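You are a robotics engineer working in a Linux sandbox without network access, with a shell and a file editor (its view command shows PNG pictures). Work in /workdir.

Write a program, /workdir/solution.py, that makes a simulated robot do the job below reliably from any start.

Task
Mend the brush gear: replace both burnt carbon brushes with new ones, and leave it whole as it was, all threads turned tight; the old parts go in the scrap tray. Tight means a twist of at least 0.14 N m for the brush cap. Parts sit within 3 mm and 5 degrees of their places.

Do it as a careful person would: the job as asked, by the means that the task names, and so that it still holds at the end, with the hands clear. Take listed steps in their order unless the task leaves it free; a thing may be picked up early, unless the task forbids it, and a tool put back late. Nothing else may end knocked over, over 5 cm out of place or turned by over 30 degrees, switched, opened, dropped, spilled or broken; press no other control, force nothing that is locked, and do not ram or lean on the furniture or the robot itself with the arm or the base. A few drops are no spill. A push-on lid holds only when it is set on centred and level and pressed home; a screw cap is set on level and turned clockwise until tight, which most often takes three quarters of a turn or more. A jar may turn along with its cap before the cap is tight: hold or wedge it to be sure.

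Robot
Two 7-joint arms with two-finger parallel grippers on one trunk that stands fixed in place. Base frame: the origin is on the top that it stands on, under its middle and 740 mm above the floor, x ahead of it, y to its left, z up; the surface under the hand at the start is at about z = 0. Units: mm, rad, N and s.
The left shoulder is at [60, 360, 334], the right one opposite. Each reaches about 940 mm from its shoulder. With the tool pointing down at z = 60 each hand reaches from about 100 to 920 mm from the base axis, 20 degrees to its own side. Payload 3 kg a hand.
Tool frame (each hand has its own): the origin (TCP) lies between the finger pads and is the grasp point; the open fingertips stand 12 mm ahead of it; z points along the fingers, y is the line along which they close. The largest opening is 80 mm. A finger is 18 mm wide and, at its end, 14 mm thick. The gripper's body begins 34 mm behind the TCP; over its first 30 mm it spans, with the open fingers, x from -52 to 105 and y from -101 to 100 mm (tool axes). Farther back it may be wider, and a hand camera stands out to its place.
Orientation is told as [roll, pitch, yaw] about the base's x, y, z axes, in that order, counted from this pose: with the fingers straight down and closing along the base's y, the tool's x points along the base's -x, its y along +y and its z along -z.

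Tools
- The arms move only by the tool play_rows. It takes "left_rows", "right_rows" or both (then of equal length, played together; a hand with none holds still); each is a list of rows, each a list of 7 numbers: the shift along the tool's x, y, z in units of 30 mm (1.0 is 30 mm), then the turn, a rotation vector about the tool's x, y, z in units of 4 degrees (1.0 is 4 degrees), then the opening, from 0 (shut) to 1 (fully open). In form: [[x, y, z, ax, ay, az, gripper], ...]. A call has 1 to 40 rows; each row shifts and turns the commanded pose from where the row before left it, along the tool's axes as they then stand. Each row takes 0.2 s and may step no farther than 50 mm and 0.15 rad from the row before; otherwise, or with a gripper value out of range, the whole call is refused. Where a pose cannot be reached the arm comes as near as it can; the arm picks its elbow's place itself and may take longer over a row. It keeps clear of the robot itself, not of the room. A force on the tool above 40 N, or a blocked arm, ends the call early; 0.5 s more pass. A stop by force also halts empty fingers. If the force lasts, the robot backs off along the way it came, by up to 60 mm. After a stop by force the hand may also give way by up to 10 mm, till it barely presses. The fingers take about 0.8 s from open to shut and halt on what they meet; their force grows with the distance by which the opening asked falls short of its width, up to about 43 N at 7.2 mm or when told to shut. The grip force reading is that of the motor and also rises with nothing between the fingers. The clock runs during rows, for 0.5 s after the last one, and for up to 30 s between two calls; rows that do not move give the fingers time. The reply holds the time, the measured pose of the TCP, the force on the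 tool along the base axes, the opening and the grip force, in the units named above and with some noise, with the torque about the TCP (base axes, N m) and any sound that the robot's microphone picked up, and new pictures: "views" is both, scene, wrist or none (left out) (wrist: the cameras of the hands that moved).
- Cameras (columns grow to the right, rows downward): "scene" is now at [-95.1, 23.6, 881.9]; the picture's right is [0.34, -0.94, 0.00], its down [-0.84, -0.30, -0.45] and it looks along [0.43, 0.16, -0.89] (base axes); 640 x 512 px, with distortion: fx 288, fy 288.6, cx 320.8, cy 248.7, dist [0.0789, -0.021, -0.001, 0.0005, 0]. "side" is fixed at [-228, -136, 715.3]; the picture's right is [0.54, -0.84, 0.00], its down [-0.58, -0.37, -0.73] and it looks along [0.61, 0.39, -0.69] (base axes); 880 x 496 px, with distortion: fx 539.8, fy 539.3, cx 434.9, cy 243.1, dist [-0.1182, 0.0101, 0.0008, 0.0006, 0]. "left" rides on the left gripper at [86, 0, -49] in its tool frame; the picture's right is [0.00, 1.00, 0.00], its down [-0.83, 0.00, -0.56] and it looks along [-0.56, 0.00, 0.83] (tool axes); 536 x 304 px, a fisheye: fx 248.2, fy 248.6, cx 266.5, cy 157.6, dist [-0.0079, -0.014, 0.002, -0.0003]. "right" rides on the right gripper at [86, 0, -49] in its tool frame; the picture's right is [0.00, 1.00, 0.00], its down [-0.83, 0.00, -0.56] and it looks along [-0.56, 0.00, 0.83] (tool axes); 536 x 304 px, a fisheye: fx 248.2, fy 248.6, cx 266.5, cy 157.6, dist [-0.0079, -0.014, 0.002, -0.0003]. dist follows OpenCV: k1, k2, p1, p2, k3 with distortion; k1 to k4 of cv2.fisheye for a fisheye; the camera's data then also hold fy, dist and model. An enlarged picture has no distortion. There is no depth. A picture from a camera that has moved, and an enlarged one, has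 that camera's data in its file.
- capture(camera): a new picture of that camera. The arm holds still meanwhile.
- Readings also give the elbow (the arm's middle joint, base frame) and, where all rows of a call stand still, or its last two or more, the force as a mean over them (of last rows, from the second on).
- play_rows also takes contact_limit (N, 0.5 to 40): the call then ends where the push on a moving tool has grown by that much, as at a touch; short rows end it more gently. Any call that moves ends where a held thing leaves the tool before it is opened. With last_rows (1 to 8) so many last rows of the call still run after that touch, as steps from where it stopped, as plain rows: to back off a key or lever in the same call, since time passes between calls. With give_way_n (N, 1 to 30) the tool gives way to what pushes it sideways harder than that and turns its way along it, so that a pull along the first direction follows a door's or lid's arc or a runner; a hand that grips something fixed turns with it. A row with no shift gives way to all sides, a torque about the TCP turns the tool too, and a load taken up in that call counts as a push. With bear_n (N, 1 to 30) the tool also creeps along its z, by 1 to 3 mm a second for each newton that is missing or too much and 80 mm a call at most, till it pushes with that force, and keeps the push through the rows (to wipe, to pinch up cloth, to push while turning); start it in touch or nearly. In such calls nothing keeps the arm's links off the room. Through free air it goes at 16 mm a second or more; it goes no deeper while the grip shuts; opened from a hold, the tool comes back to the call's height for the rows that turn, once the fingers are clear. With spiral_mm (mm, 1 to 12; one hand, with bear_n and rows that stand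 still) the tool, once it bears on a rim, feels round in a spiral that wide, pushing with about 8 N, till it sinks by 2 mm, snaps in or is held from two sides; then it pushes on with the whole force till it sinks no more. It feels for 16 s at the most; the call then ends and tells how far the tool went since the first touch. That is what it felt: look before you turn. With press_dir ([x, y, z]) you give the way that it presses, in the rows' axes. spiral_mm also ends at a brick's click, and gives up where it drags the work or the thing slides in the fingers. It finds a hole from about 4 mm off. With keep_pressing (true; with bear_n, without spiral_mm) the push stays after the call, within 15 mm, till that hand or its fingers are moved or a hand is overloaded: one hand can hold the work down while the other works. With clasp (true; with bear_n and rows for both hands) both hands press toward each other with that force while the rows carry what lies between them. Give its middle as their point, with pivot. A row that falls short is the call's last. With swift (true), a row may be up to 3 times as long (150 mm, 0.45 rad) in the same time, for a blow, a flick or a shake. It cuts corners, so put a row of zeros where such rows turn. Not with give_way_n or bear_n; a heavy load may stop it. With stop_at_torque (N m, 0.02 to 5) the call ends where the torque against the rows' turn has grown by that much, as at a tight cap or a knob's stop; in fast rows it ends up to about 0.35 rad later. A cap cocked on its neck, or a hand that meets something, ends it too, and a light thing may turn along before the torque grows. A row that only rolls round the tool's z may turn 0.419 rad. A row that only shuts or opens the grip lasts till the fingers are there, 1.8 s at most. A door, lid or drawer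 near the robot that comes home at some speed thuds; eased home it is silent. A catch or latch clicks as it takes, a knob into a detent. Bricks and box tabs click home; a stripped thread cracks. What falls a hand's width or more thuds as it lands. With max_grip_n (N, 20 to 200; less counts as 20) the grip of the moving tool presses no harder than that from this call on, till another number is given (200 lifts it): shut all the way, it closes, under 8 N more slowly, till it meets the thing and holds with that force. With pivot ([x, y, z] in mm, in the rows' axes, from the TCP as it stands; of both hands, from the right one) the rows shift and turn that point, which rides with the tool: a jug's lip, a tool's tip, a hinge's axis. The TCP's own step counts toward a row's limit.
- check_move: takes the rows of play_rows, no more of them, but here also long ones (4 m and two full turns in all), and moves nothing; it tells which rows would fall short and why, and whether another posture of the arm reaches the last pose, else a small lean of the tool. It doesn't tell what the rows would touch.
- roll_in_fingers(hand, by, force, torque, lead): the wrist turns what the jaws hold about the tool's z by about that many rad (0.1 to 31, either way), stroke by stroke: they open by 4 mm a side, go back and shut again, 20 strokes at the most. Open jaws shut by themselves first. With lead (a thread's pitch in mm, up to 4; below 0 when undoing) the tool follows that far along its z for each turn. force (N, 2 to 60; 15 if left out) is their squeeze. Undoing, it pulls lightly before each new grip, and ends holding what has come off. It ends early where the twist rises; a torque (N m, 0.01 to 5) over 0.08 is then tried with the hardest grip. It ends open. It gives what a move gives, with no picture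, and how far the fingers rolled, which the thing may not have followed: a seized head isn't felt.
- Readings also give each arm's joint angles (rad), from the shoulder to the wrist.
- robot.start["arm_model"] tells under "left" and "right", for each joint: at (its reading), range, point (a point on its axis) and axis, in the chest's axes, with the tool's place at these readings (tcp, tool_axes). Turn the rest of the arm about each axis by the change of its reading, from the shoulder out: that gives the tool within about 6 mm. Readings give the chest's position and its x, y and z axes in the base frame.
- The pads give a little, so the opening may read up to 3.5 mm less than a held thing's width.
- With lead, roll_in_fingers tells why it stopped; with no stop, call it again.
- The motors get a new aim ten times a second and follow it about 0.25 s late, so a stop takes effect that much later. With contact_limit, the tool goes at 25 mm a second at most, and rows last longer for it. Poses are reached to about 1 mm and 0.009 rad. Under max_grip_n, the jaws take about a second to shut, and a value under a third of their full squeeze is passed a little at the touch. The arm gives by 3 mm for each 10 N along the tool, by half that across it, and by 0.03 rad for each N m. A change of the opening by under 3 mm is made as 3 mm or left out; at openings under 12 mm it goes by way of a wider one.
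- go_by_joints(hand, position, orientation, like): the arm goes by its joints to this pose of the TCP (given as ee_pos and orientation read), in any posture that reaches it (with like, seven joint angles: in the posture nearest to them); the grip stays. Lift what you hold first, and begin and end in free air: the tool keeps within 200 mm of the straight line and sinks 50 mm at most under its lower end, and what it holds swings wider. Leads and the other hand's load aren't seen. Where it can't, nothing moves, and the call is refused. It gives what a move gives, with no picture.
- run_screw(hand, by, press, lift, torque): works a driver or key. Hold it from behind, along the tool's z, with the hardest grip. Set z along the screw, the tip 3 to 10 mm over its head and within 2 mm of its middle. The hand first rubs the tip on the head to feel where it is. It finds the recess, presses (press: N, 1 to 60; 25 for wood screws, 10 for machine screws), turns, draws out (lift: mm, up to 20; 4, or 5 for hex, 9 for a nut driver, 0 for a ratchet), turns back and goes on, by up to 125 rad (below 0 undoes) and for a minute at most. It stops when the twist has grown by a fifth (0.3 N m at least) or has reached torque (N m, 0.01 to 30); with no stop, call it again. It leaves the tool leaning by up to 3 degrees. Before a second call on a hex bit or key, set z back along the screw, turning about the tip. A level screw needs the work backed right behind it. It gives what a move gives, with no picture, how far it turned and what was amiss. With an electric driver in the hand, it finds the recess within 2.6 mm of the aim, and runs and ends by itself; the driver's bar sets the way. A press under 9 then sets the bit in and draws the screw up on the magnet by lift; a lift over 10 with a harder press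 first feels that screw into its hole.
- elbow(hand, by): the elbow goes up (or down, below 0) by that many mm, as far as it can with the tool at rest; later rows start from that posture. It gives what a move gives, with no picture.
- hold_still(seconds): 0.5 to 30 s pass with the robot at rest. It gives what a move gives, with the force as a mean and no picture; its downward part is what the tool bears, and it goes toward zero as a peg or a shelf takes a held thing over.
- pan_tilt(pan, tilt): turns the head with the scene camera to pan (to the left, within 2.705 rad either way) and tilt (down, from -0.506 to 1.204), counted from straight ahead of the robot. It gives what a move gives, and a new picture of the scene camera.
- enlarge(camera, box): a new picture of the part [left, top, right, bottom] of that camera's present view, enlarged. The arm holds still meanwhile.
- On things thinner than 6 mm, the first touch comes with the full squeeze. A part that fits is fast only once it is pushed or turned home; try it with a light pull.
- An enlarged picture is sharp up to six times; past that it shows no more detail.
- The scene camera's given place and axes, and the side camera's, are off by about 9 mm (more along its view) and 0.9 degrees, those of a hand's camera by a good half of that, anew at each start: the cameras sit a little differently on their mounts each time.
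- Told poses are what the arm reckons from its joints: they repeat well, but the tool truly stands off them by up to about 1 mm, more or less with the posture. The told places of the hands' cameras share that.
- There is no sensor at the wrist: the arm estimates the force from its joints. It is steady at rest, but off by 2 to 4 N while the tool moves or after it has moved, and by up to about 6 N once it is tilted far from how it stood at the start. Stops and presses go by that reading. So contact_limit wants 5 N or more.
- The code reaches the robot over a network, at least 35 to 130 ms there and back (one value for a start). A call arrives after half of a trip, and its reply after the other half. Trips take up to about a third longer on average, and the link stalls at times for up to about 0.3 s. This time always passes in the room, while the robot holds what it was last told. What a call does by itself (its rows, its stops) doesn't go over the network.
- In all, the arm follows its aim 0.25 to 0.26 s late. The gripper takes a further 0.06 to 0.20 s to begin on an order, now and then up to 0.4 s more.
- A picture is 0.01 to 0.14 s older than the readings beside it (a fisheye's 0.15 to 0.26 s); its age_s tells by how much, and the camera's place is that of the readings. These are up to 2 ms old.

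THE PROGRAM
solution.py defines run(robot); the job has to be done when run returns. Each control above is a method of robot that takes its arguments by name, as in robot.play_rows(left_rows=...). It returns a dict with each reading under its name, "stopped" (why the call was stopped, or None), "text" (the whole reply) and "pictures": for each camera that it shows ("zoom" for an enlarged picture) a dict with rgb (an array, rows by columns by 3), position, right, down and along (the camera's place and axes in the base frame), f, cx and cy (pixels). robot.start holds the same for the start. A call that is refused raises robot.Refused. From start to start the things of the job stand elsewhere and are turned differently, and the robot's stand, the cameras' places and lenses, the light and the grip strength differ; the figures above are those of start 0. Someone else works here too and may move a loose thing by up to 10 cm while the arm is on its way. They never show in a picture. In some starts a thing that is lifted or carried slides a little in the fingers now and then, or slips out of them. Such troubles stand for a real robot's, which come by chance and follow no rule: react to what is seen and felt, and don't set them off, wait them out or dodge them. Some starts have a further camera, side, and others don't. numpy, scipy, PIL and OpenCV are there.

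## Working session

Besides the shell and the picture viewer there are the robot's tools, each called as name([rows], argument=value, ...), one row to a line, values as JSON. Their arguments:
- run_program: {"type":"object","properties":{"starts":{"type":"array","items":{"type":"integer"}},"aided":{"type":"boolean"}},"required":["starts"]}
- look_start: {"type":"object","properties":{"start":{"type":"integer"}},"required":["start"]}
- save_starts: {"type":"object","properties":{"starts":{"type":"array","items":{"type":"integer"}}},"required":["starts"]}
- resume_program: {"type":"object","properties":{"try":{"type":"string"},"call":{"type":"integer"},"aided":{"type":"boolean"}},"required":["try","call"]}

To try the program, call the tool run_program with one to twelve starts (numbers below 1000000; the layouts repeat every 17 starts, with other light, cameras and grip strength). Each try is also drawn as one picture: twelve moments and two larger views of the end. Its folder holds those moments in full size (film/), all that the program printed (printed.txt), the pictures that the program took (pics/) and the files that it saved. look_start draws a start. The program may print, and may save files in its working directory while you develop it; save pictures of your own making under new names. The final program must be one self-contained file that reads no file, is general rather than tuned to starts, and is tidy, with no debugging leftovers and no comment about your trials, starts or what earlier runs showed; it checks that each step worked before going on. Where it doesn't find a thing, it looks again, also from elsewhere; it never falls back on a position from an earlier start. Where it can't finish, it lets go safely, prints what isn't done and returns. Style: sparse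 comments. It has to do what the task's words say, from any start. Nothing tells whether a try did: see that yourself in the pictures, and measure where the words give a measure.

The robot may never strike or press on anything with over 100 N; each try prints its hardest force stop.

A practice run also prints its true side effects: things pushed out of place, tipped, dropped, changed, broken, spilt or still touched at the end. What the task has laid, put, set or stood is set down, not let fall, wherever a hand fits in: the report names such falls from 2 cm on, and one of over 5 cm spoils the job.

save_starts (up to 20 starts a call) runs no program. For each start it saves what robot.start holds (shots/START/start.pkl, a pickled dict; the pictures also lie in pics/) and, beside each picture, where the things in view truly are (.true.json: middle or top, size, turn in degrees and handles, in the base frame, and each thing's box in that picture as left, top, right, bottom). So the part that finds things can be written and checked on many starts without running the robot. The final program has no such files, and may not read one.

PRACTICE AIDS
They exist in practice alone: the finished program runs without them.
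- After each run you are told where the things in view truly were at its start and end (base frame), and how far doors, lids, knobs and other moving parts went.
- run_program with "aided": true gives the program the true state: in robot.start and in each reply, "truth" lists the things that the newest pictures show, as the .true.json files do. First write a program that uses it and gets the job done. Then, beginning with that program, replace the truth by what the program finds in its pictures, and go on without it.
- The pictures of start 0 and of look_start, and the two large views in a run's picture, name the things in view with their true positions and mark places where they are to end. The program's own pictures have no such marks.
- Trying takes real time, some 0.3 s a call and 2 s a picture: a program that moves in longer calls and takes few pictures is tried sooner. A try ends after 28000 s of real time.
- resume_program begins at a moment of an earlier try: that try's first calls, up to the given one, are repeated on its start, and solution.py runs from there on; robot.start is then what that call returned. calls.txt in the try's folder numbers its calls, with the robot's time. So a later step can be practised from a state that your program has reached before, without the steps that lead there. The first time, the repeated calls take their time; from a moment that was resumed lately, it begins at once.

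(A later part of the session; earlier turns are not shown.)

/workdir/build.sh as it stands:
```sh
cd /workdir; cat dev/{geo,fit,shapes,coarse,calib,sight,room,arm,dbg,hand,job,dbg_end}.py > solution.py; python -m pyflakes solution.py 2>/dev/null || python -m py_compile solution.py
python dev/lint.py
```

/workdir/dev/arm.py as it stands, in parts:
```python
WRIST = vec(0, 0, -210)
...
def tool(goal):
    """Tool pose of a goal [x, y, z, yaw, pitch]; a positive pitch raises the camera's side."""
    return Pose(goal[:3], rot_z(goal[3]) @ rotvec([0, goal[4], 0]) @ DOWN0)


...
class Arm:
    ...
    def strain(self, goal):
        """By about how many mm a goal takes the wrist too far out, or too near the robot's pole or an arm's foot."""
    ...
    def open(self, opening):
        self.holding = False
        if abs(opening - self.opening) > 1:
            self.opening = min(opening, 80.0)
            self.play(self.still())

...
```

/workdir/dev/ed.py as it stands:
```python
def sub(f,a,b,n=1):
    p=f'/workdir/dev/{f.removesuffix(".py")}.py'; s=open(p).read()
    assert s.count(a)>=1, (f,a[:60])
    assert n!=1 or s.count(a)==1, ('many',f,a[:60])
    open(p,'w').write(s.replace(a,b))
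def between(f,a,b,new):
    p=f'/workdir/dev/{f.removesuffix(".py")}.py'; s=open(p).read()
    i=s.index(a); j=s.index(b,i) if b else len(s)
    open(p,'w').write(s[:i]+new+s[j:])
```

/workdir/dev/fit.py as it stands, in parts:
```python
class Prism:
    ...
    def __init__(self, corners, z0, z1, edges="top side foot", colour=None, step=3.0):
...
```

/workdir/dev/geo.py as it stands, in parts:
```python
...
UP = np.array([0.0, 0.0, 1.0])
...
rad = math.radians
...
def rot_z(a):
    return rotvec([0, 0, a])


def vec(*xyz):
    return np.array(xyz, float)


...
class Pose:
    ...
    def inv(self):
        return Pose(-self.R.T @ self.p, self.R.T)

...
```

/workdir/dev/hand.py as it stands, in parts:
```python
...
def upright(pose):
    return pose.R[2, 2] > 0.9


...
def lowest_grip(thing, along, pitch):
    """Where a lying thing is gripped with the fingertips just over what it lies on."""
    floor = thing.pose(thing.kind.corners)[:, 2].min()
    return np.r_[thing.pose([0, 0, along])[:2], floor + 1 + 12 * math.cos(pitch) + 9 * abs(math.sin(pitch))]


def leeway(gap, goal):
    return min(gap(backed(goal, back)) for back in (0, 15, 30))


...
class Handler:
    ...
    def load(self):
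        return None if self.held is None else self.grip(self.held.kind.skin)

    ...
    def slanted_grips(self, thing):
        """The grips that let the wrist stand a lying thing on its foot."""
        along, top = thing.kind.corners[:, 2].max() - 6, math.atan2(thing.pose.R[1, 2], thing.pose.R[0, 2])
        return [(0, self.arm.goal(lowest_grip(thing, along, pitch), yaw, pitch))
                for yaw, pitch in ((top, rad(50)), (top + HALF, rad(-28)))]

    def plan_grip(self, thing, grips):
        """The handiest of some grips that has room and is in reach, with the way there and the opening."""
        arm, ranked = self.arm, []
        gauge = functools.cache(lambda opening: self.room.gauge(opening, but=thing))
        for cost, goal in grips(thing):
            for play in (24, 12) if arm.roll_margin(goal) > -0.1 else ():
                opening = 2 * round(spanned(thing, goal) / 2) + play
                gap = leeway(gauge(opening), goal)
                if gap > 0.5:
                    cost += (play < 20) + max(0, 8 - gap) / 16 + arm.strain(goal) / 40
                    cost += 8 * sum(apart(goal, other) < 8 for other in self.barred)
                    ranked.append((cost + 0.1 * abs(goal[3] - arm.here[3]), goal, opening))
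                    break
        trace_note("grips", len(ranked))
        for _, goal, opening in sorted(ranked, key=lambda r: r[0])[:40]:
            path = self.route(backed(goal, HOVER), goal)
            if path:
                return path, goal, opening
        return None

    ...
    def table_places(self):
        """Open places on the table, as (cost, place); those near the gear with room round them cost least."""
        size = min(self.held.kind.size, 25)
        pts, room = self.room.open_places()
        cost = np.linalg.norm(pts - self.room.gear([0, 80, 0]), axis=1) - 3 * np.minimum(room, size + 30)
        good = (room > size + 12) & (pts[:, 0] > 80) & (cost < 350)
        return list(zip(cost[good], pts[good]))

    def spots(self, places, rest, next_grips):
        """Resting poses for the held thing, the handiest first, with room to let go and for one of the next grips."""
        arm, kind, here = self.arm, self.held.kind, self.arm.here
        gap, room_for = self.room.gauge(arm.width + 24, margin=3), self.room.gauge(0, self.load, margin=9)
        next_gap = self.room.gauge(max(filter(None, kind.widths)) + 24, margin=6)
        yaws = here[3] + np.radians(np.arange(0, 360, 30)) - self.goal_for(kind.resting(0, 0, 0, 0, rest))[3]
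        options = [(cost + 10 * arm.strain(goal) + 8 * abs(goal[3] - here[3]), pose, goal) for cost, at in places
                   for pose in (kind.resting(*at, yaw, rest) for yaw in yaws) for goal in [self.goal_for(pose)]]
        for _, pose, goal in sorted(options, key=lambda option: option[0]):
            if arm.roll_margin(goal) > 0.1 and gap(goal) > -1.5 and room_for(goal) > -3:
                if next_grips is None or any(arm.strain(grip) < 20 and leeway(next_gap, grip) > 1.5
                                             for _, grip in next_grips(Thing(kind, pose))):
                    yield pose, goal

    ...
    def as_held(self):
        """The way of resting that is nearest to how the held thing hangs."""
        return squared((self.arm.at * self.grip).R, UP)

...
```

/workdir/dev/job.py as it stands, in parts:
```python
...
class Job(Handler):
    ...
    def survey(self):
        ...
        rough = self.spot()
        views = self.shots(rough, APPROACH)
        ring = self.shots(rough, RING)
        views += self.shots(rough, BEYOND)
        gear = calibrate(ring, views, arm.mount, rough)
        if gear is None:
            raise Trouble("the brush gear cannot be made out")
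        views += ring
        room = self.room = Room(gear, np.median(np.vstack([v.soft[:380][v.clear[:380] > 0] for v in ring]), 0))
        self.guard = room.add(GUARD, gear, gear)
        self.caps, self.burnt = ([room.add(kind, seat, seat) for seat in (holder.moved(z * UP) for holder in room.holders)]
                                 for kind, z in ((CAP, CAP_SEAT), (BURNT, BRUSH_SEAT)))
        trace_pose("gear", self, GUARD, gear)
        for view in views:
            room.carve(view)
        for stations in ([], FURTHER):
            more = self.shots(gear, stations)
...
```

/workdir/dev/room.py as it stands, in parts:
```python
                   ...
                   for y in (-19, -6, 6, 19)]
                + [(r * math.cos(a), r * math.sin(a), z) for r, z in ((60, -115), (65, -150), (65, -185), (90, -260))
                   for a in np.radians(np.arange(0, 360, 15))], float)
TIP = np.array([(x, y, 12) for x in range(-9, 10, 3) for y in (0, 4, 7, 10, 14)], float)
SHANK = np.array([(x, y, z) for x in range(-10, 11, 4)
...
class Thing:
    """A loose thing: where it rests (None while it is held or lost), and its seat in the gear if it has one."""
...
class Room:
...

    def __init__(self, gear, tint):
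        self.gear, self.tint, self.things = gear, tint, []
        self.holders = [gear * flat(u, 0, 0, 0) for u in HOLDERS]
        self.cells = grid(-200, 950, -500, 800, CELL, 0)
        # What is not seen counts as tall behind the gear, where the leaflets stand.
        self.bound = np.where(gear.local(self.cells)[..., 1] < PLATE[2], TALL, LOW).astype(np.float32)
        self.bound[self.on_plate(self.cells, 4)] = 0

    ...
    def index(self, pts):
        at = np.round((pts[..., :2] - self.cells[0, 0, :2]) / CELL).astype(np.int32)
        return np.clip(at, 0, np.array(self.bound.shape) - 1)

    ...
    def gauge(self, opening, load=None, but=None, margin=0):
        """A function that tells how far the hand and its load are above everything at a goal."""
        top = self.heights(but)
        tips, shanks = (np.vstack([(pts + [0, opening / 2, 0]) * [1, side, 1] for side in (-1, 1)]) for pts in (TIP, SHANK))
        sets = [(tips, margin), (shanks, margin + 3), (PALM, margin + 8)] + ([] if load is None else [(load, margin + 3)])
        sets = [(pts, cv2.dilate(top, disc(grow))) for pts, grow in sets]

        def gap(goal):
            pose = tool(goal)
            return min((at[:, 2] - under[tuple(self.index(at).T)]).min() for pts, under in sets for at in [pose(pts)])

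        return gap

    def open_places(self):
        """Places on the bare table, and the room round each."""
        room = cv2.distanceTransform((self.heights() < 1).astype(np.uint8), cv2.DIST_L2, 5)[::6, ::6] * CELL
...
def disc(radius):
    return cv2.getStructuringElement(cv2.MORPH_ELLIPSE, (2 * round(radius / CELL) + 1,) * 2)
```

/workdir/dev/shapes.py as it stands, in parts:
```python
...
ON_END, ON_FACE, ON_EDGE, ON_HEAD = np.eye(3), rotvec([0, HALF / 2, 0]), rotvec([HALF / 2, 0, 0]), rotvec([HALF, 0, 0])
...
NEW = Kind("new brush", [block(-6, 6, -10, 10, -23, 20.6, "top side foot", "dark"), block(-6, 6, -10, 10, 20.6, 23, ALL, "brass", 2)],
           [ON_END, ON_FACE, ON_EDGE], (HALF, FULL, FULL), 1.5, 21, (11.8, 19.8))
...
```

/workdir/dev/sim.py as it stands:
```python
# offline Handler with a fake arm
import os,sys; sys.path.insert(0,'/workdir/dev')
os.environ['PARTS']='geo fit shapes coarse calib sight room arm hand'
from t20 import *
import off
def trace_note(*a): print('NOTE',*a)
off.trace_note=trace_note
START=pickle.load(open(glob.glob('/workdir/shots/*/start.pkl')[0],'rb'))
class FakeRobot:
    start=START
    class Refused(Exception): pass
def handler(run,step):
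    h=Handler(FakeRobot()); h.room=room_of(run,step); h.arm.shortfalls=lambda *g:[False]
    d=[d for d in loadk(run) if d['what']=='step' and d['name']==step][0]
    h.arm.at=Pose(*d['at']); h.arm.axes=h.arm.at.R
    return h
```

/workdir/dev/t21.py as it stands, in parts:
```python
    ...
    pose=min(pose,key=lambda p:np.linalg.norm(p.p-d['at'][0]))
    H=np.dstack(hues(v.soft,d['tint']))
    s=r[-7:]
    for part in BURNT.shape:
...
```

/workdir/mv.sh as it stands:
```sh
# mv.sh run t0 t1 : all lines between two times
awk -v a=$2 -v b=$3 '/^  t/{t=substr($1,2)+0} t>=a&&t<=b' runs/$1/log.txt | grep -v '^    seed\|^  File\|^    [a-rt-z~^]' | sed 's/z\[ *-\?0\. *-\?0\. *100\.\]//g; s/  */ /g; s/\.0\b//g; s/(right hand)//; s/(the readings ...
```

```bash
cd /workdir/dev; python - <<'EOF'
from ed import *
sub('hand','leeway(next_gap, grip) > 1.5','leeway(next_gap, grip) > 0.5')
EOF
cd ..; bash build.sh; bash mv.sh 035_start2 50 58 170
```

```text
unused: ['TRUTH', 'ON_HEAD', 'VERBOSE']
 t50.9 n6 p[323.6 99.8 128.9] y45.1 p-0 w32.9 f[-1.4 0.1 0.9] e[ 156. -224. 615.] {'cl': 12}
 t52.1 n2 p[324.8 98.6 128.8] y45.1 p-0 w13.3 f[ 0.8 -3.1 0.4] e[ 157. -225. 615.] {'max_grip_n': 200}
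 t54.6 n8 p[323.4 99.9 165.5] y45.2 p-0.2 w0 f[-1.6 -0.9 -1.2] e[ 142. -242. 627.] heard: pop stopped in row 7 : the held thing left the tool
NOTE LOST a part has slipped from the fingers
 t56 n1 p[323.5 99.9 165.4] y45.2 p-0.2 w79.9 f[-1.4 -0.9 -1.2] e[ 142. -242. 627.] 
LOST guard [323.5 100.4 36.7] yaw45.2 TRUE [325, 99, 104] yaw-135 tilt0 
```

run_program(starts=[12,14,29,31,5,7,9,10], aided=true)

```text
start 12: the program ran to its end; ended at 541 s after 324 calls; force stops 1, the hardest at 40 N; side effects: none; picture: runs/036_start12/film.png
truly, at the start (base frame, mm): new carbon brush middle [296.0, 248.0, 23.0], turned 165.0 degrees; new carbon brush middle [406.0, 158.0, 6.0], turned 85.0 degrees; brush guard middle [290.0, 64.0, 104.0], turned -135.0 degrees; scrap top [484.0, 214.0, 4.0], turned -146.0 degrees; leaflet middle [561.0, -9.0, 133.0], turned -127.0 degrees; yellow coil middle [523.0, 460.0, 12.0], turned -116.0 degrees; blue coil middle [590.0, 392.0, 12.0], turned -139.0 degrees; blue coil middle [590.0, 534.0, 12.0], turned -150.0 degrees; red coil middle [654.0, 463.0, 12.0], turned -155.0 degrees; hand nut middle [633.0, 315.0, 8.0], turned -135.0 degrees; scrap tray middle [484.0, 214.0, 15.0], turned -146.0 degrees; connection board middle [721.0, 368.0, 9.0], turned -135.0 degrees
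truly, at the end (base frame, mm): new carbon brush middle [265.0, 39.0, 81.0], turned -135.0 degrees; new carbon brush middle [315.0, 88.0, 81.0], turned -135.0 degrees; brush guard middle [290.0, 64.0, 104.0], turned -135.0 degrees; burnt carbon brush middle [463.0, 201.0, 27.0], turned -135.0 degrees; burnt carbon brush middle [506.0, 230.0, 27.0], turned -135.0 degrees; scrap top [484.0, 214.0, 4.0], turned -146.0 degrees; leaflet middle [561.0, -9.0, 133.0], turned -127.0 degrees; scrap tray middle [484.0, 214.0, 15.0], turned -146.0 degrees
end 540.8

start 14: the program ran to its end; ended at 504 s after 324 calls; force stops 0; side effects: none; picture: runs/036_start14/film.png
truly, at the start (base frame, mm): new carbon brush middle [399.0, 200.0, 6.0], turned -172.0 degrees; new carbon brush middle [164.0, 131.0, 23.0], turned 95.0 degrees; brush guard middle [290.0, 64.0, 104.0], turned -135.0 degrees; scrap top [495.0, 240.0, 4.0], turned -128.0 degrees; leaflet middle [612.0, 7.0, 133.0], turned -143.0 degrees; yellow coil middle [523.0, 460.0, 12.0], turned -116.0 degrees; blue coil middle [590.0, 392.0, 12.0], turned -139.0 degrees; blue coil middle [590.0, 534.0, 12.0], turned -150.0 degrees; red coil middle [654.0, 463.0, 12.0], turned -155.0 degrees; scrap tray middle [495.0, 240.0, 15.0], turned -128.0 degrees; hand nut middle [633.0, 315.0, 8.0], turned -135.0 degrees
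truly, at the end (base frame, mm): new carbon brush middle [315.0, 88.0, 81.0], turned -135.0 degrees; new carbon brush middle [265.0, 39.0, 81.0], turned 45.0 degrees; brush guard middle [290.0, 64.0, 104.0], turned -135.0 degrees; burnt carbon brush middle [481.0, 218.0, 27.0], turned -135.0 degrees; burnt carbon brush middle [512.0, 259.0, 27.0], turned -135.0 degrees; scrap top [495.0, 240.0, 4.0], turned -128.0 degrees; leaflet middle [612.0, 7.0, 133.0], turned -143.0 degrees; scrap tray middle [495.0, 240.0, 15.0], turned -128.0 degrees
end 504.4

start 29: the program ran to its end; ended at 511 s after 308 calls; force stops 1, the hardest at 40 N; side effects: none; picture: runs/036_start29/film.png
truly, at the start (base frame, mm): new carbon brush middle [296.0, 248.0, 23.0], turned 165.0 degrees; new carbon brush middle [406.0, 158.0, 6.0], turned 85.0 degrees; brush guard middle [290.0, 64.0, 104.0], turned -135.0 degrees; scrap top [484.0, 214.0, 4.0], turned -146.0 degrees; blue coil middle [590.0, 392.0, 12.0], turned -139.0 degrees; yellow coil middle [523.0, 460.0, 12.0], turned -116.0 degrees; leaflet middle [561.0, -9.0, 133.0], turned -127.0 degrees; red coil middle [654.0, 463.0, 12.0], turned -155.0 degrees; hand nut middle [633.0, 315.0, 8.0], turned -135.0 degrees; blue coil middle [590.0, 534.0, 12.0], turned -150.0 degrees; connection board middle [721.0, 368.0, 9.0], turned -135.0 degrees; scrap tray middle [484.0, 214.0, 15.0], turned -146.0 degrees
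truly, at the end (base frame, mm): new carbon brush middle [265.0, 38.0, 81.0], turned 45.0 degrees; new carbon brush middle [314.0, 89.0, 81.0], turned -135.0 degrees; brush guard middle [290.0, 64.0, 104.0], turned -135.0 degrees; burnt carbon brush middle [463.0, 199.0, 27.0], turned -135.0 degrees; burnt carbon brush middle [507.0, 228.0, 27.0], turned -135.0 degrees; scrap top [484.0, 214.0, 4.0], turned -146.0 degrees; leaflet middle [561.0, -9.0, 133.0], turned -127.0 degrees; scrap tray middle [484.0, 214.0, 15.0], turned -146.0 degrees
end 511.4

start 31: the program ran to its end; ended at 128 s after 161 calls; force stops 0; side effects: none; picture: runs/036_start31/film.png
truly, at the start (base frame, mm): new carbon brush middle [399.0, 200.0, 6.0], turned -172.0 degrees; new carbon brush middle [164.0, 131.0, 23.0], turned 95.0 degrees; brush guard middle [290.0, 64.0, 104.0], turned -135.0 degrees; scrap top [495.0, 240.0, 4.0], turned -128.0 degrees; leaflet middle [612.0, 7.0, 133.0], turned -143.0 degrees; yellow coil middle [523.0, 460.0, 12.0], turned -116.0 degrees; blue coil middle [590.0, 392.0, 12.0], turned -139.0 degrees; blue coil middle [590.0, 534.0, 12.0], turned -150.0 degrees; red coil middle [654.0, 463.0, 12.0], turned -155.0 degrees; hand nut middle [633.0, 315.0, 8.0], turned -135.0 degrees; scrap tray middle [495.0, 240.0, 15.0], turned -128.0 degrees; connection board middle [721.0, 368.0, 9.0], turned -135.0 degrees
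truly, at the end (base frame, mm): new carbon brush middle [411.0, 417.0, 23.0], turned -128.0 degrees; new carbon brush middle [164.0, 131.0, 23.0], turned 95.0 degrees; brush guard middle [290.0, 64.0, 104.0], turned -135.0 degrees; burnt carbon brush middle [315.0, 88.0, 81.0], turned -135.0 degrees; burnt carbon brush middle [265.0, 39.0, 81.0], turned -135.0 degrees; scrap top [495.0, 240.0, 4.0], turned -128.0 degrees; yellow coil middle [523.0, 460.0, 12.0], turned -116.0 degrees; scrap tray middle [495.0, 240.0, 15.0], turned -128.0 degrees; blue coil middle [590.0, 392.0, 12.0], turned -139.0 degrees; blue coil middle [590.0, 534.0, 12.0], turned -150.0 degrees; hand nut middle [633.0, 315.0, 8.0], turned -135.0 degrees; red coil middle [654.0, 463.0, 12.0], turned -155.0 degrees; connection board middle [721.0, 368.0, 9.0], turned -135.0 degrees
Stopped: there is no room to set a new brush down. Not done: standing the new brushes up, taking off the guard, unscrewing cap 1, unscrewing cap 2, scrapping burnt brush 1, scrapping burnt brush 2, fitting new brush 1, fitting new brush 2, screwing on cap 1, screwing on cap 2, putting the guard back, taking the hand away.

start 5: the program ran to its end; ended at 511 s after 303 calls; force stops 0; side effects: none; picture: runs/036_start5/film.png
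truly, at the start (base frame, mm): new carbon brush middle [252.0, 280.0, 23.0], turned 91.0 degrees; new carbon brush middle [134.0, 94.0, 23.0], turned 109.0 degrees; brush guard middle [255.0, 28.0, 104.0], turned -135.0 degrees; scrap top [418.0, 164.0, 4.0], turned -148.0 degrees; leaflet middle [523.0, -34.0, 133.0], turned -132.0 degrees; yellow coil middle [488.0, 424.0, 12.0], turned -116.0 degrees; blue coil middle [555.0, 357.0, 12.0], turned -139.0 degrees; scrap tray middle [418.0, 164.0, 15.0], turned -148.0 degrees; hand nut middle [598.0, 279.0, 8.0], turned -135.0 degrees; blue coil middle [555.0, 499.0, 12.0], turned -150.0 degrees; red coil middle [619.0, 428.0, 12.0], turned -155.0 degrees
truly, at the end (base frame, mm): new carbon brush middle [230.0, 3.0, 81.0], turned 46.0 degrees; new carbon brush middle [279.0, 53.0, 81.0], turned 45.0 degrees; brush guard middle [255.0, 28.0, 104.0], turned -135.0 degrees; burnt carbon brush middle [397.0, 149.0, 27.0], turned -135.0 degrees; burnt carbon brush middle [440.0, 177.0, 27.0], turned -135.0 degrees; scrap top [418.0, 165.0, 4.0], turned -148.0 degrees; leaflet middle [523.0, -34.0, 133.0], turned -132.0 degrees; scrap tray middle [418.0, 165.0, 15.0], turned -148.0 degrees
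CLINGS
slid new brush 248.9
MISS new brush
end 511.4

start 7: the program ran to its end; ended at 527 s after 324 calls; force stops 0; side effects: none; picture: runs/036_start7/film.png
truly, at the start (base frame, mm): new carbon brush middle [529.0, 237.0, 23.0], turned 172.0 degrees; new carbon brush middle [159.0, 182.0, 23.0], turned -9.0 degrees; brush guard middle [290.0, 64.0, 104.0], turned -135.0 degrees; scrap top [458.0, 144.0, 4.0], turned 134.0 degrees; leaflet middle [590.0, -2.0, 133.0], turned -136.0 degrees; yellow coil middle [523.0, 460.0, 12.0], turned -116.0 degrees; blue coil middle [590.0, 392.0, 12.0], turned -139.0 degrees; hand nut middle [633.0, 315.0, 8.0], turned -135.0 degrees; scrap tray middle [458.0, 144.0, 15.0], turned 134.0 degrees; red coil middle [654.0, 463.0, 12.0], turned -155.0 degrees; blue coil middle [590.0, 534.0, 12.0], turned -150.0 degrees; connection board middle [721.0, 368.0, 9.0], turned -135.0 degrees
truly, at the end (base frame, mm): new carbon brush middle [314.0, 88.0, 81.0], turned -135.0 degrees; new carbon brush middle [265.0, 39.0, 81.0], turned 46.0 degrees; brush guard middle [290.0, 64.0, 104.0], turned -135.0 degrees; burnt carbon brush middle [476.0, 125.0, 27.0], turned -105.0 degrees; burnt carbon brush middle [441.0, 162.0, 27.0], turned -135.0 degrees; scrap top [458.0, 144.0, 4.0], turned 134.0 degrees; scrap tray middle [458.0, 144.0, 15.0], turned 134.0 degrees; leaflet middle [590.0, -2.0, 133.0], turned -136.0 degrees
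LOST a part has slipped from the fingers
lost burnt brush [264.6  37.2 117.1] yaw45.2 z[ -0.   0. 100.] 224.7
found burnt brush [264.6  37.9  83. ] yaw45.1 z[  0.   0. 100.] 273.7
end 527.0

start 9: the program ran to its end; ended at 472 s after 276 calls; force stops 0; side effects: none; picture: runs/036_start9/film.png
truly, at the start (base frame, mm): new carbon brush middle [215.0, 138.0, 23.0], turned -101.0 degrees; new carbon brush middle [330.0, 239.0, 23.0], turned -20.0 degrees; brush guard middle [325.0, 99.0, 104.0], turned -135.0 degrees; scrap top [518.0, 227.0, 4.0], turned 132.0 degrees; leaflet middle [655.0, 48.0, 133.0], turned -129.0 degrees; yellow coil middle [559.0, 495.0, 12.0], turned -116.0 degrees; blue coil middle [626.0, 428.0, 12.0], turned -139.0 degrees; blue coil middle [626.0, 569.0, 12.0], turned -150.0 degrees; red coil middle [689.0, 499.0, 12.0], turned -155.0 degrees; hand nut middle [668.0, 350.0, 8.0], turned -135.0 degrees; scrap tray middle [518.0, 227.0, 15.0], turned 132.0 degrees; connection board middle [757.0, 403.0, 9.0], turned -135.0 degrees
truly, at the end (base frame, mm): new carbon brush middle [300.0, 74.0, 81.0], turned 45.0 degrees; new carbon brush middle [350.0, 124.0, 81.0], turned -135.0 degrees; brush guard middle [325.0, 99.0, 104.0], turned -135.0 degrees; burnt carbon brush middle [539.0, 205.0, 27.0], turned -135.0 degrees; burnt carbon brush middle [505.0, 243.0, 27.0], turned -135.0 degrees; scrap top [519.0, 227.0, 4.0], turned 132.0 degrees; scrap tray middle [519.0, 227.0, 15.0], turned 132.0 degrees; leaflet middle [655.0, 48.0, 133.0], turned -129.0 degrees
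CLINGS
end 471.8

start 10: the program ran to its end; ended at 488 s after 287 calls; force stops 0; side effects: none; picture: runs/036_start10/film.png
truly, at the start (base frame, mm): new carbon brush middle [215.0, 248.0, 23.0], turned 82.0 degrees; new carbon brush middle [275.0, 221.0, 23.0], turned -135.0 degrees; brush guard middle [290.0, 64.0, 104.0], turned -135.0 degrees; scrap top [459.0, 222.0, 4.0], turned -135.0 degrees; leaflet middle [531.0, 22.0, 133.0], turned -136.0 degrees; yellow coil middle [523.0, 460.0, 12.0], turned -116.0 degrees; scrap tray middle [459.0, 222.0, 15.0], turned -135.0 degrees; blue coil middle [590.0, 392.0, 12.0], turned -139.0 degrees; hand nut middle [633.0, 315.0, 8.0], turned -135.0 degrees; blue coil middle [590.0, 534.0, 12.0], turned -150.0 degrees; red coil middle [654.0, 463.0, 12.0], turned -155.0 degrees; connection board middle [721.0, 368.0, 9.0], turned -135.0 degrees
truly, at the end (base frame, mm): new carbon brush middle [265.0, 39.0, 81.0], turned 45.0 degrees; new carbon brush middle [315.0, 89.0, 81.0], turned -135.0 degrees; brush guard middle [290.0, 64.0, 104.0], turned -135.0 degrees; burnt carbon brush middle [442.0, 202.0, 27.0], turned -135.0 degrees; burnt carbon brush middle [479.0, 239.0, 27.0], turned -135.0 degrees; scrap top [459.0, 222.0, 4.0], turned -135.0 degrees; leaflet middle [531.0, 22.0, 133.0], turned -136.0 degrees; scrap tray middle [459.0, 222.0, 15.0], turned -135.0 degrees
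end 488.4
```

```bash
cd /workdir; bash mv.sh 036_start31 50 130 200 | grep -v '^ *short' | head -32; grep '^ *short' runs/036_start31/log.txt | tail -62 | awk 'NR%6==0' | cut -c1-200
```

```text
 t50.6 n12 p[398. 193.3 61. ] y82 p12 w32.4 f[-1.3 -1.1 -0.1] e[ 189. -113. 504.] 
GLANCE 31 new brush [398.4 199.3 6. ] yaw82 z[14. 99. 0.] -> [398. 198.1 6. ] yaw82.6 z[13. 99. 0.] 0.64 TRUE [399, 200, 6] yaw-172 tilt90
 t52 n1 p[396.5 188.1 43.8] y82.6 p12 w32.4 f[-1.2 -2.4 -0.9] e[ 192. -111. 499.] 
 t53.8 n6 p[396. 182.3 14.7] y82.6 p12 w32.4 f[-1.2 -0.6 2.2] e[ 196. -105. 486.] {'cl': 12}
 t55.2 n2 p[396.1 182.4 14.8] y82.6 p12 w19.1 f[-1.1 -0.6 2.3] e[ 196. -105. 486.] {'max_grip_n': 200}
 t58.3 n8 p[395.6 182.5 57.5] y82.6 p12 w19.1 f[-1.2 -1.3 -1.5] e[ 190. -118. 510.] 
 t60.8 n9 p[266.3 222. 42.6] y82.6 p11.8 w19.1 f[-0.7 -1.4 0.6] e[ 143. -101. 515.] 
 t62.2 n4 p[266.4 223.1 26.5] y82.6 p11.8 w19.1 f[-1.2 -0.4 0.9] e[145. -95. 505.] {'cl': 8}
 t64.9 n16 p[266. 223.1 14.7] y82.6 p11.8 w19.1 f[-1.4 -0.5 2. ] e[147. -91. 498.] {'cl': 6} stopped in row 11 : the force on the tool changed by as much as was asked
 t66.1 n1 p[266. 223.1 14.6] y82.6 p11.8 w37.1 f[-0.3 -0.2 1.3] e[147. -91. 498.] 
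 t67.1 n2 p[266.3 230.3 53.4] y82.6 p11.8 w37.1 f[-0.4 -1.8 -0.2] e[ 144. -102. 516.] 
NOTE grips 1
 t73.4 n28 p[273.8 277.9 58.7] y262.6 p-28 w44.1 f[-0.7 -2.4 1.6] e[204. -72. 391.] 
GLANCE 45 new brush [268. 238. 6.] yaw1.6 z[13. 99. -0.] -> [269.2 239.1 6. ] yaw82.3 z[13. 99. 0.] 0.67 TRUE [269, 241, 6] yaw-97 tilt90
 t74.7 n1 p[273.3 269.9 42.1] y262.3 p-28 w44.1 f[-1.1 -1.8 0.5] e[209. -75. 393.] 
 t76.5 n6 p[270.9 255.5 15.5] y262.3 p-28 w44.1 f[-0.9 -0.4 2.2] e[218. -81. 395.] {'cl': 12}
 t77.9 n2 p[270.9 255.5 15.5] y262.3 p-28 w19.1 f[-1.3 -0.4 2.4] e[218. -81. 395.] {'max_grip_n': 200}
 t80.2 n3 p[271. 255.8 27.9] y262.3 p-28 w19.1 f[-0.6 -0.7 -0.6] e[218. -82. 402.] 
 t84.8 n17 p[299.7 304.2 70.6] y232.3 p61.8 w19.1 f[0.4 0.5 0.7] e[ 232. -135. 497.] the right forearm leant on something, up to 13 N
 t85.7 n2 p[299. 304.1 70.6] y232.3 p61.8 w19.1 f[-0.3 0.1 0.4] e[ 232. -135. 497.] the right forearm leant on something, up to 20 N
 t86.7 n2 p[299.4 304.1 70.7] y232.3 p61.8 w19.1 f[-0.2 -0.4 0. ] e[ 232. -135. 497.] the right forearm leant on something, up to 41 N HP 41 N
 t87.7 n5 p[299.1 304.6 71.6] y232.5 p62.8 w19.1 f[ 0.5 -0.5 -0.1] e[ 232. -135. 497.] {'cl': 8} the right forearm leant on something, up to 46 N HP the arm was blocked (forearm on something outside)
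Traceback (most recent call last):
<run_path>.Trouble: there is no room to set a new brush down

 t114.8 n3 p[299.4 303.6 84.1] y232.5 p62.8 w19.1 f[ 1. -0.9 -1.3] e[ 229. -139. 505.] the right forearm leant on something, up to 5 N HP 46 N
 t117.3 n9 p[405.3 411.5 67.7] y232.5 p61.8 w19.1 f[0.6 0. 0. ] e[246. -95. 376.] HP 46 N
 t118.9 n5 p[407.1 410.5 51.5] y232.5 p61.8 w19.1 f[-1.7 0.2 0.7] e[246. -93. 363.] {'cl': 8} HP 46 N
    short [([155.0, 216.0, 62.0], 142, 62)] row 6, 7, 8, 9, 10 (row 6: the arm would meet the other arm; short by 6.0 mm and 0.122 rad; no clear posture reaches the last pose
    short [([253.0, 389.0, 62.0], 172, 62)] row 4, 5, 6, 7, 8, 9 (row 4: the arm would meet the other arm; short by 18.0 mm and 0.262 rad; no clear posture reaches the last p
    short [([173.0, 234.0, 62.0], 142, 62)] row 6, 7, 8, 9, 10 (row 6: the arm would meet the other arm; short by 6.0 mm and 0.14 rad; no clear posture reaches the last pose 
    short [([191.0, 252.0, 62.0], 142, 62)] row 6, 7, 8, 9, 10 (row 6: the arm would meet the other arm; short by 7.0 mm and 0.175 rad; no clear posture reaches the last pose
    short [([190.0, 222.0, 62.0], 22, 62)] row 5, 6, 7, 8, 9, 10, 11, 12, 13, 14 (row 5: the arm would meet the other arm; short by 3.0 mm and 0.122 rad; another posture of 
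    short [([211.0, 213.0, 62.0], -8, 62)] row 5, 6, 7, 8, 9, 10, 11, 12, 13 (row 5: the arm would meet the other arm; short by 5.0 mm and 0.279 rad; another posture of the 
    short [([172.0, 240.0, 62.0], 22, 62)] row 5, 6, 7, 8, 9, 10, 11, 12, 13, 14 (row 5: the arm would meet the other arm; short by 4.0 mm and 0.175 rad; no clear posture re
    short [([211.0, 249.0, 62.0], -8, 62)] row 5, 6, 7, 8, 9, 10, 11, 12, 13, 14 (row 5: the arm would meet the other arm; short by 5.0 mm and 0.332 rad; another posture of 
    short [([193.0, 267.0, 62.0], -8, 62)] row 5, 6, 7, 8, 9, 10, 11, 12, 13, 14 (row 5: the arm would meet the other arm; short by 7.0 mm and 0.384 rad; another posture of 
    short [([154.0, 258.0, 62.0], 22, 62)] row 5, 6, 7, 8, 9, 10, 11, 12, 13, 14 (row 5: the arm would meet the other arm; short by 6.0 mm and 0.209 rad; no clear posture re
```

```bash
cd /workdir; for s in 12 14 29; do echo $s; sed -n '/STEP standing/,/STEP taking off/p' runs/036_start$s/log.txt | grep "max_grip\|contact_limit': 6\|leant" | sed 's/  */ /g' | cut -c1-90;  sed -n '/STEP standing/,/STEP taking off/p' runs/036_start$s/log.txt | grep -c short; done; grep -l leant runs/03[56]*/log.txt; python - <<'EOF'
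import pickle,glob
s=pickle.load(open(glob.glob('/workdir/shots/*/start.pkl')[0],'rb'))
m=s['arm_model']['right']
for k in m: print(k,m[k])
EOF
```

```text
12
 t65.8 n2 p[404.5 156.1 14.5] y228.7 p-12.0 w19.3 f[0.8 1.4 0.4] tz0.07 e[ 287. -176. 479.
 t76.3 n17 p[140.5 128.2 14.4] y228.7 p-12.1 w19.3 f[1.9 0.1 2.7] tz-0.19 e[ 207. -158. 54
 t85.3 n2 p[153. 142.6 15.6] y228.7 p-28.0 w19.3 f[1.7 0.4 2.1] tz-0.01 e[ 237. -146. 505.
 t102.0 n17 p[166.3 155.7 39.8] y48.7 p61.8 w19.3 f[0.4 2.3 1.5] tz0.24 e[192. -74. 421.] 
2
14
 t54.4 n2 p[394.8 183.6 14.9] y82.4 p12.0 w19.2 f[-1.1 0.9 2.8] tz0.11 e[ 200. -107. 486.]
 t63.2 n16 p[265.6 222.4 14.9] y82.4 p11.9 w19.2 f[-0.6 0.1 3.3] tz0.12 e[148. -92. 499.] 
 t76.5 n2 p[269.4 257.3 16. ] y261.6 p-28.0 w19.2 f[-0.5 1.4 3.3] tz0.07 e[218. -81. 395.]
 t87.6 n16 p[298.1 302. 40.8] y231.6 p62.2 w19.2 f[-1.1 2.3 1.8] tz-0.27 e[164. -94. 493.]
2
29
 t64.2 n2 p[405.9 156.6 14. ] y228.5 p-12.0 w19.2 f[ 1.9 -0.4 -0.2] tz0.02 e[ 280. -170. 4
 t74.7 n16 p[141.8 129.3 14. ] y228.5 p-11.9 w19.2 f[0.8 0.4 0.8] tz-0.11 e[ 198. -155. 54
 t83.1 n2 p[155.2 142.4 16.4] y228.6 p-28.0 w19.2 f[1.8 0. 0.5] tz-0.16 e[ 229. -144. 511.
 t99.2 n17 p[166.6 155.7 40.7] y48.6 p62.2 w19.2 f[ 2.6 -0.1 1.4] tz-0.24 e[185. -71. 422.
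2
runs/036_start31/log.txt
at [0.93846, -0.40649, -0.50091, 2.49984, -0.22515, 1.01491, 0.59306]
range [[-2.86234, 2.86234], [-1.72788, 1.72788], [-2.86234, 2.86234], [0.10472, 3.03687], [-2.86234, 2.86234], [-0.57596, 3.12414], [-3.64774, 2.07694]]
point [[60.0, -360.0, 0.0], [60.0, -360.0, 0.0], [-13.9, -460.8, 290.3], [57.4, -430.6, 318.9], [373.3, -239.9, 184.4], [373.3, -239.9, 184.4], [446.2, -190.7, 77.3]]
axis [[0.0, 0.0, 1.0], [-0.8066, 0.5911, 0.0], [-0.2337, -0.3189, 0.9185], [-0.4468, 0.8742, 0.1899], [0.7041, 0.4746, -0.5281], [-0.5588, 0.8293, 0.0003], [-0.0005, 0.0, -1.0]]
slides [False, False, False, False, False, False, False]
tcp [446.2, -190.7, -22.7]
tool_axes [[-1.0, 0.0001, 0.0005], [0.0001, 1.0, 0.0], [-0.0005, 0.0, -1.0]]
```

```bash
cd /workdir/dev; python - <<'EOF'
from ed import *
sub('room','''    def __init__(self, gear, tint):
        self.gear, self.tint, self.things = gear, tint, []''','''    def __init__(self, gear, tint, shoulder):
        self.gear, self.tint, self.shoulder, self.things = gear, tint, shoulder, []''')
sub('room','''        sets = [(pts, cv2.dilate(top, disc(grow))) for pts, grow in sets]

        def gap(goal):
            pose = tool(goal)
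            return min((at[:, 2] - under[tuple(self.index(at).T)]).min() for pts, under in sets for at in [pose(pts)])
''','''        sets = [(pts, cv2.dilate(top, disc(grow))) for pts, grow in sets]
        under_arm = cv2.dilate(top, disc(45))

        def gap(goal):
            pose = tool(goal)
            back = np.r_[self.shoulder - goal[:2], 0] / math.dist(self.shoulder, goal[:2])
            joint = pose(WRIST + WRIST_JOINT[WRIST_JOINT @ pose.R.T @ back > 0]) - 60 * UP
            parts = [(pose(pts), under) for pts, under in sets] + [(np.r_[joint, joint + 80 * back + 50 * UP], under_arm)]
            return min((at[:, 2] - under[tuple(self.index(at).T)]).min() for at, under in parts)
''')
sub('room','''TIP = np.array(''','''WRIST_JOINT = np.array([rot_z(a) @ [88, 0, 0] for a in np.radians(np.arange(0, 360, 20))])
TIP = np.array(''')
sub('room','((60, -115), (65, -150), (65, -185), (90, -260))','((60, -115), (60, -150), (60, -185), (60, -230), (60, -280))')
sub('job','''v.clear[:380] > 0] for v in ring]), 0))''','''v.clear[:380] > 0] for v in ring]), 0), arm.shoulder)''')
between('hand','''        along, top = thing.kind.corners''','''    def plan_grip''','''        along, top = thing.kind.corners[:, 2].max() - 6, math.atan2(thing.pose.R[1, 2], thing.pose.R[0, 2])
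        return [(0, self.arm.goal(lowest_grip(thing, along, pitch), top, pitch)) for pitch in (rad(50), rad(58))]

''')
sub('v4',"d['tint'])","d['tint'],vec(60,-360))")
sub('t20',"d['tint'])\n    for n","d['tint'],vec(60,-360))\n    for n")
EOF
cd ..; bash build.sh; cat > dev/t31.py <<'EOF'
from sim import *
for s in (12,14,31):
    r=f'/workdir/runs/036_start{s}'
    h=handler(r,'standing the new brushes up'); arm=h.arm
    b=[t for t in h.room.things if t.kind is NEW and not upright(t.pose)][0]
    t0=time.time()
    print(s,h.plan_grip(b,h.slanted_grips) is not None)
    path,goal,op=h.plan_grip(b,h.level_grips); print(goal[:3],np.degrees(goal[3:]),op)
    arm.at=tool(goal); arm.axes=arm.at.R; arm.width=19.2
    h.held,h.grip,b.pose=b,arm.at.inv()*b.pose,None
    n=0
    for pose,g in h.spots(h.table_places(),h.as_held(),h.slanted_grips):
        gr=h.slanted_grips(Thing(NEW,pose))[0][1]
        print('  lay',pose.p,'yaw',round(math.degrees(g[3])),'next',round(math.degrees(gr[3])),round(arm.strain(gr)),round(time.time()-t0,1)); n+=1
        if n==1: first=pose
        if n>3: break
    b.pose,h.held=first,None
    path,goal,op=h.plan_grip(b,h.slanted_grips); print(goal[:3],np.degrees(goal[3:]),op)
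    arm.at=tool(goal); arm.axes=arm.at.R
    h.held,h.grip,b.pose=b,arm.at.inv()*b.pose,None
    n=0
    for pose,g in h.spots(h.table_places(),ON_END,h.square_grips):
        print('  stand',pose.p,g[2],np.degrees(g[3:]),round(arm.strain(g)),round(time.time()-t0,1)); n+=1
        if n>3: break
EOF
cd dev; python t31.py
```

```text
unused: ['ON_HEAD', 'VERBOSE', 'TRUTH']
NOTE grips 0
12 False
NOTE grips 14
[402.08 155.69  14.61] [228.73 -12.  ] 44
  lay [160. 148.   6.] yaw 229 next 49 9 1.9
  lay [160. 166.   6.] yaw 229 next 49 14 2.1
NOTE grips 1
[171.21 160.78  15.61] [48.73 50.  ] 44
  stand [232. 220.  23.] 39.999999999999986 [228.73 -40.  ] 0 5.2
  stand [250. 184.  23.] 39.999999999999986 [258.73 -40.  ] 19 5.4
  stand [268. 184.  23.] 39.999999999999986 [258.73 -40.  ] 16 5.4
  stand [268. 202.  23.] 39.999999999999986 [258.73 -40.  ] 15 5.4
NOTE grips 0
14 False
NOTE grips 16
[395.27 184.21  14.61] [81.96 12.  ] 32
  lay [214. 202.   6.] yaw 52 next 52 2 2.7
  lay [196. 184.   6.] yaw 52 next 52 0 2.7
  lay [196. 220.   6.] yaw 22 next 22 0 2.9
  lay [196. 202.   6.] yaw 52 next 52 0 2.9
NOTE grips 1
[224.47 215.39  15.61] [51.96 50.  ] 44
  stand [214. 202.  23.] 39.99999999999997 [231.96 -40.  ] 0 3.6
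  stand [232. 220.  23.] 39.99999999999997 [231.96 -40.  ] 0 3.6
  stand [250. 220.  23.] 39.99999999999997 [231.96 -40.  ] 0 3.6
  stand [196. 184.  23.] 39.99999999999997 [231.96 -40.  ] 6 3.7Traceback (most recent call last):
  File "/workdir/dev/t31.py", line 4, in <module>
    h=handler(r,'standing the new brushes up'); arm=h.arm
  File "/workdir/dev/sim.py", line 13, in handler
    h=Handler(FakeRobot()); h.room=room_of(run,step); h.arm.shortfalls=lambda *g:[False]
                                   ~~~~~~~^^^^^^^^^^
  File "/workdir/dev/v4.py", line 6, in room_of
    K=loadk(run); b=[d for d in K if 'bound' in d][0]; d=[d for d in K if d['what']=='step' and d['name']==step][0]
                    ~~~~~~~~~~~~~~~~~~~~~~~~~~~~~~^^^
IndexError: list index out of range
```

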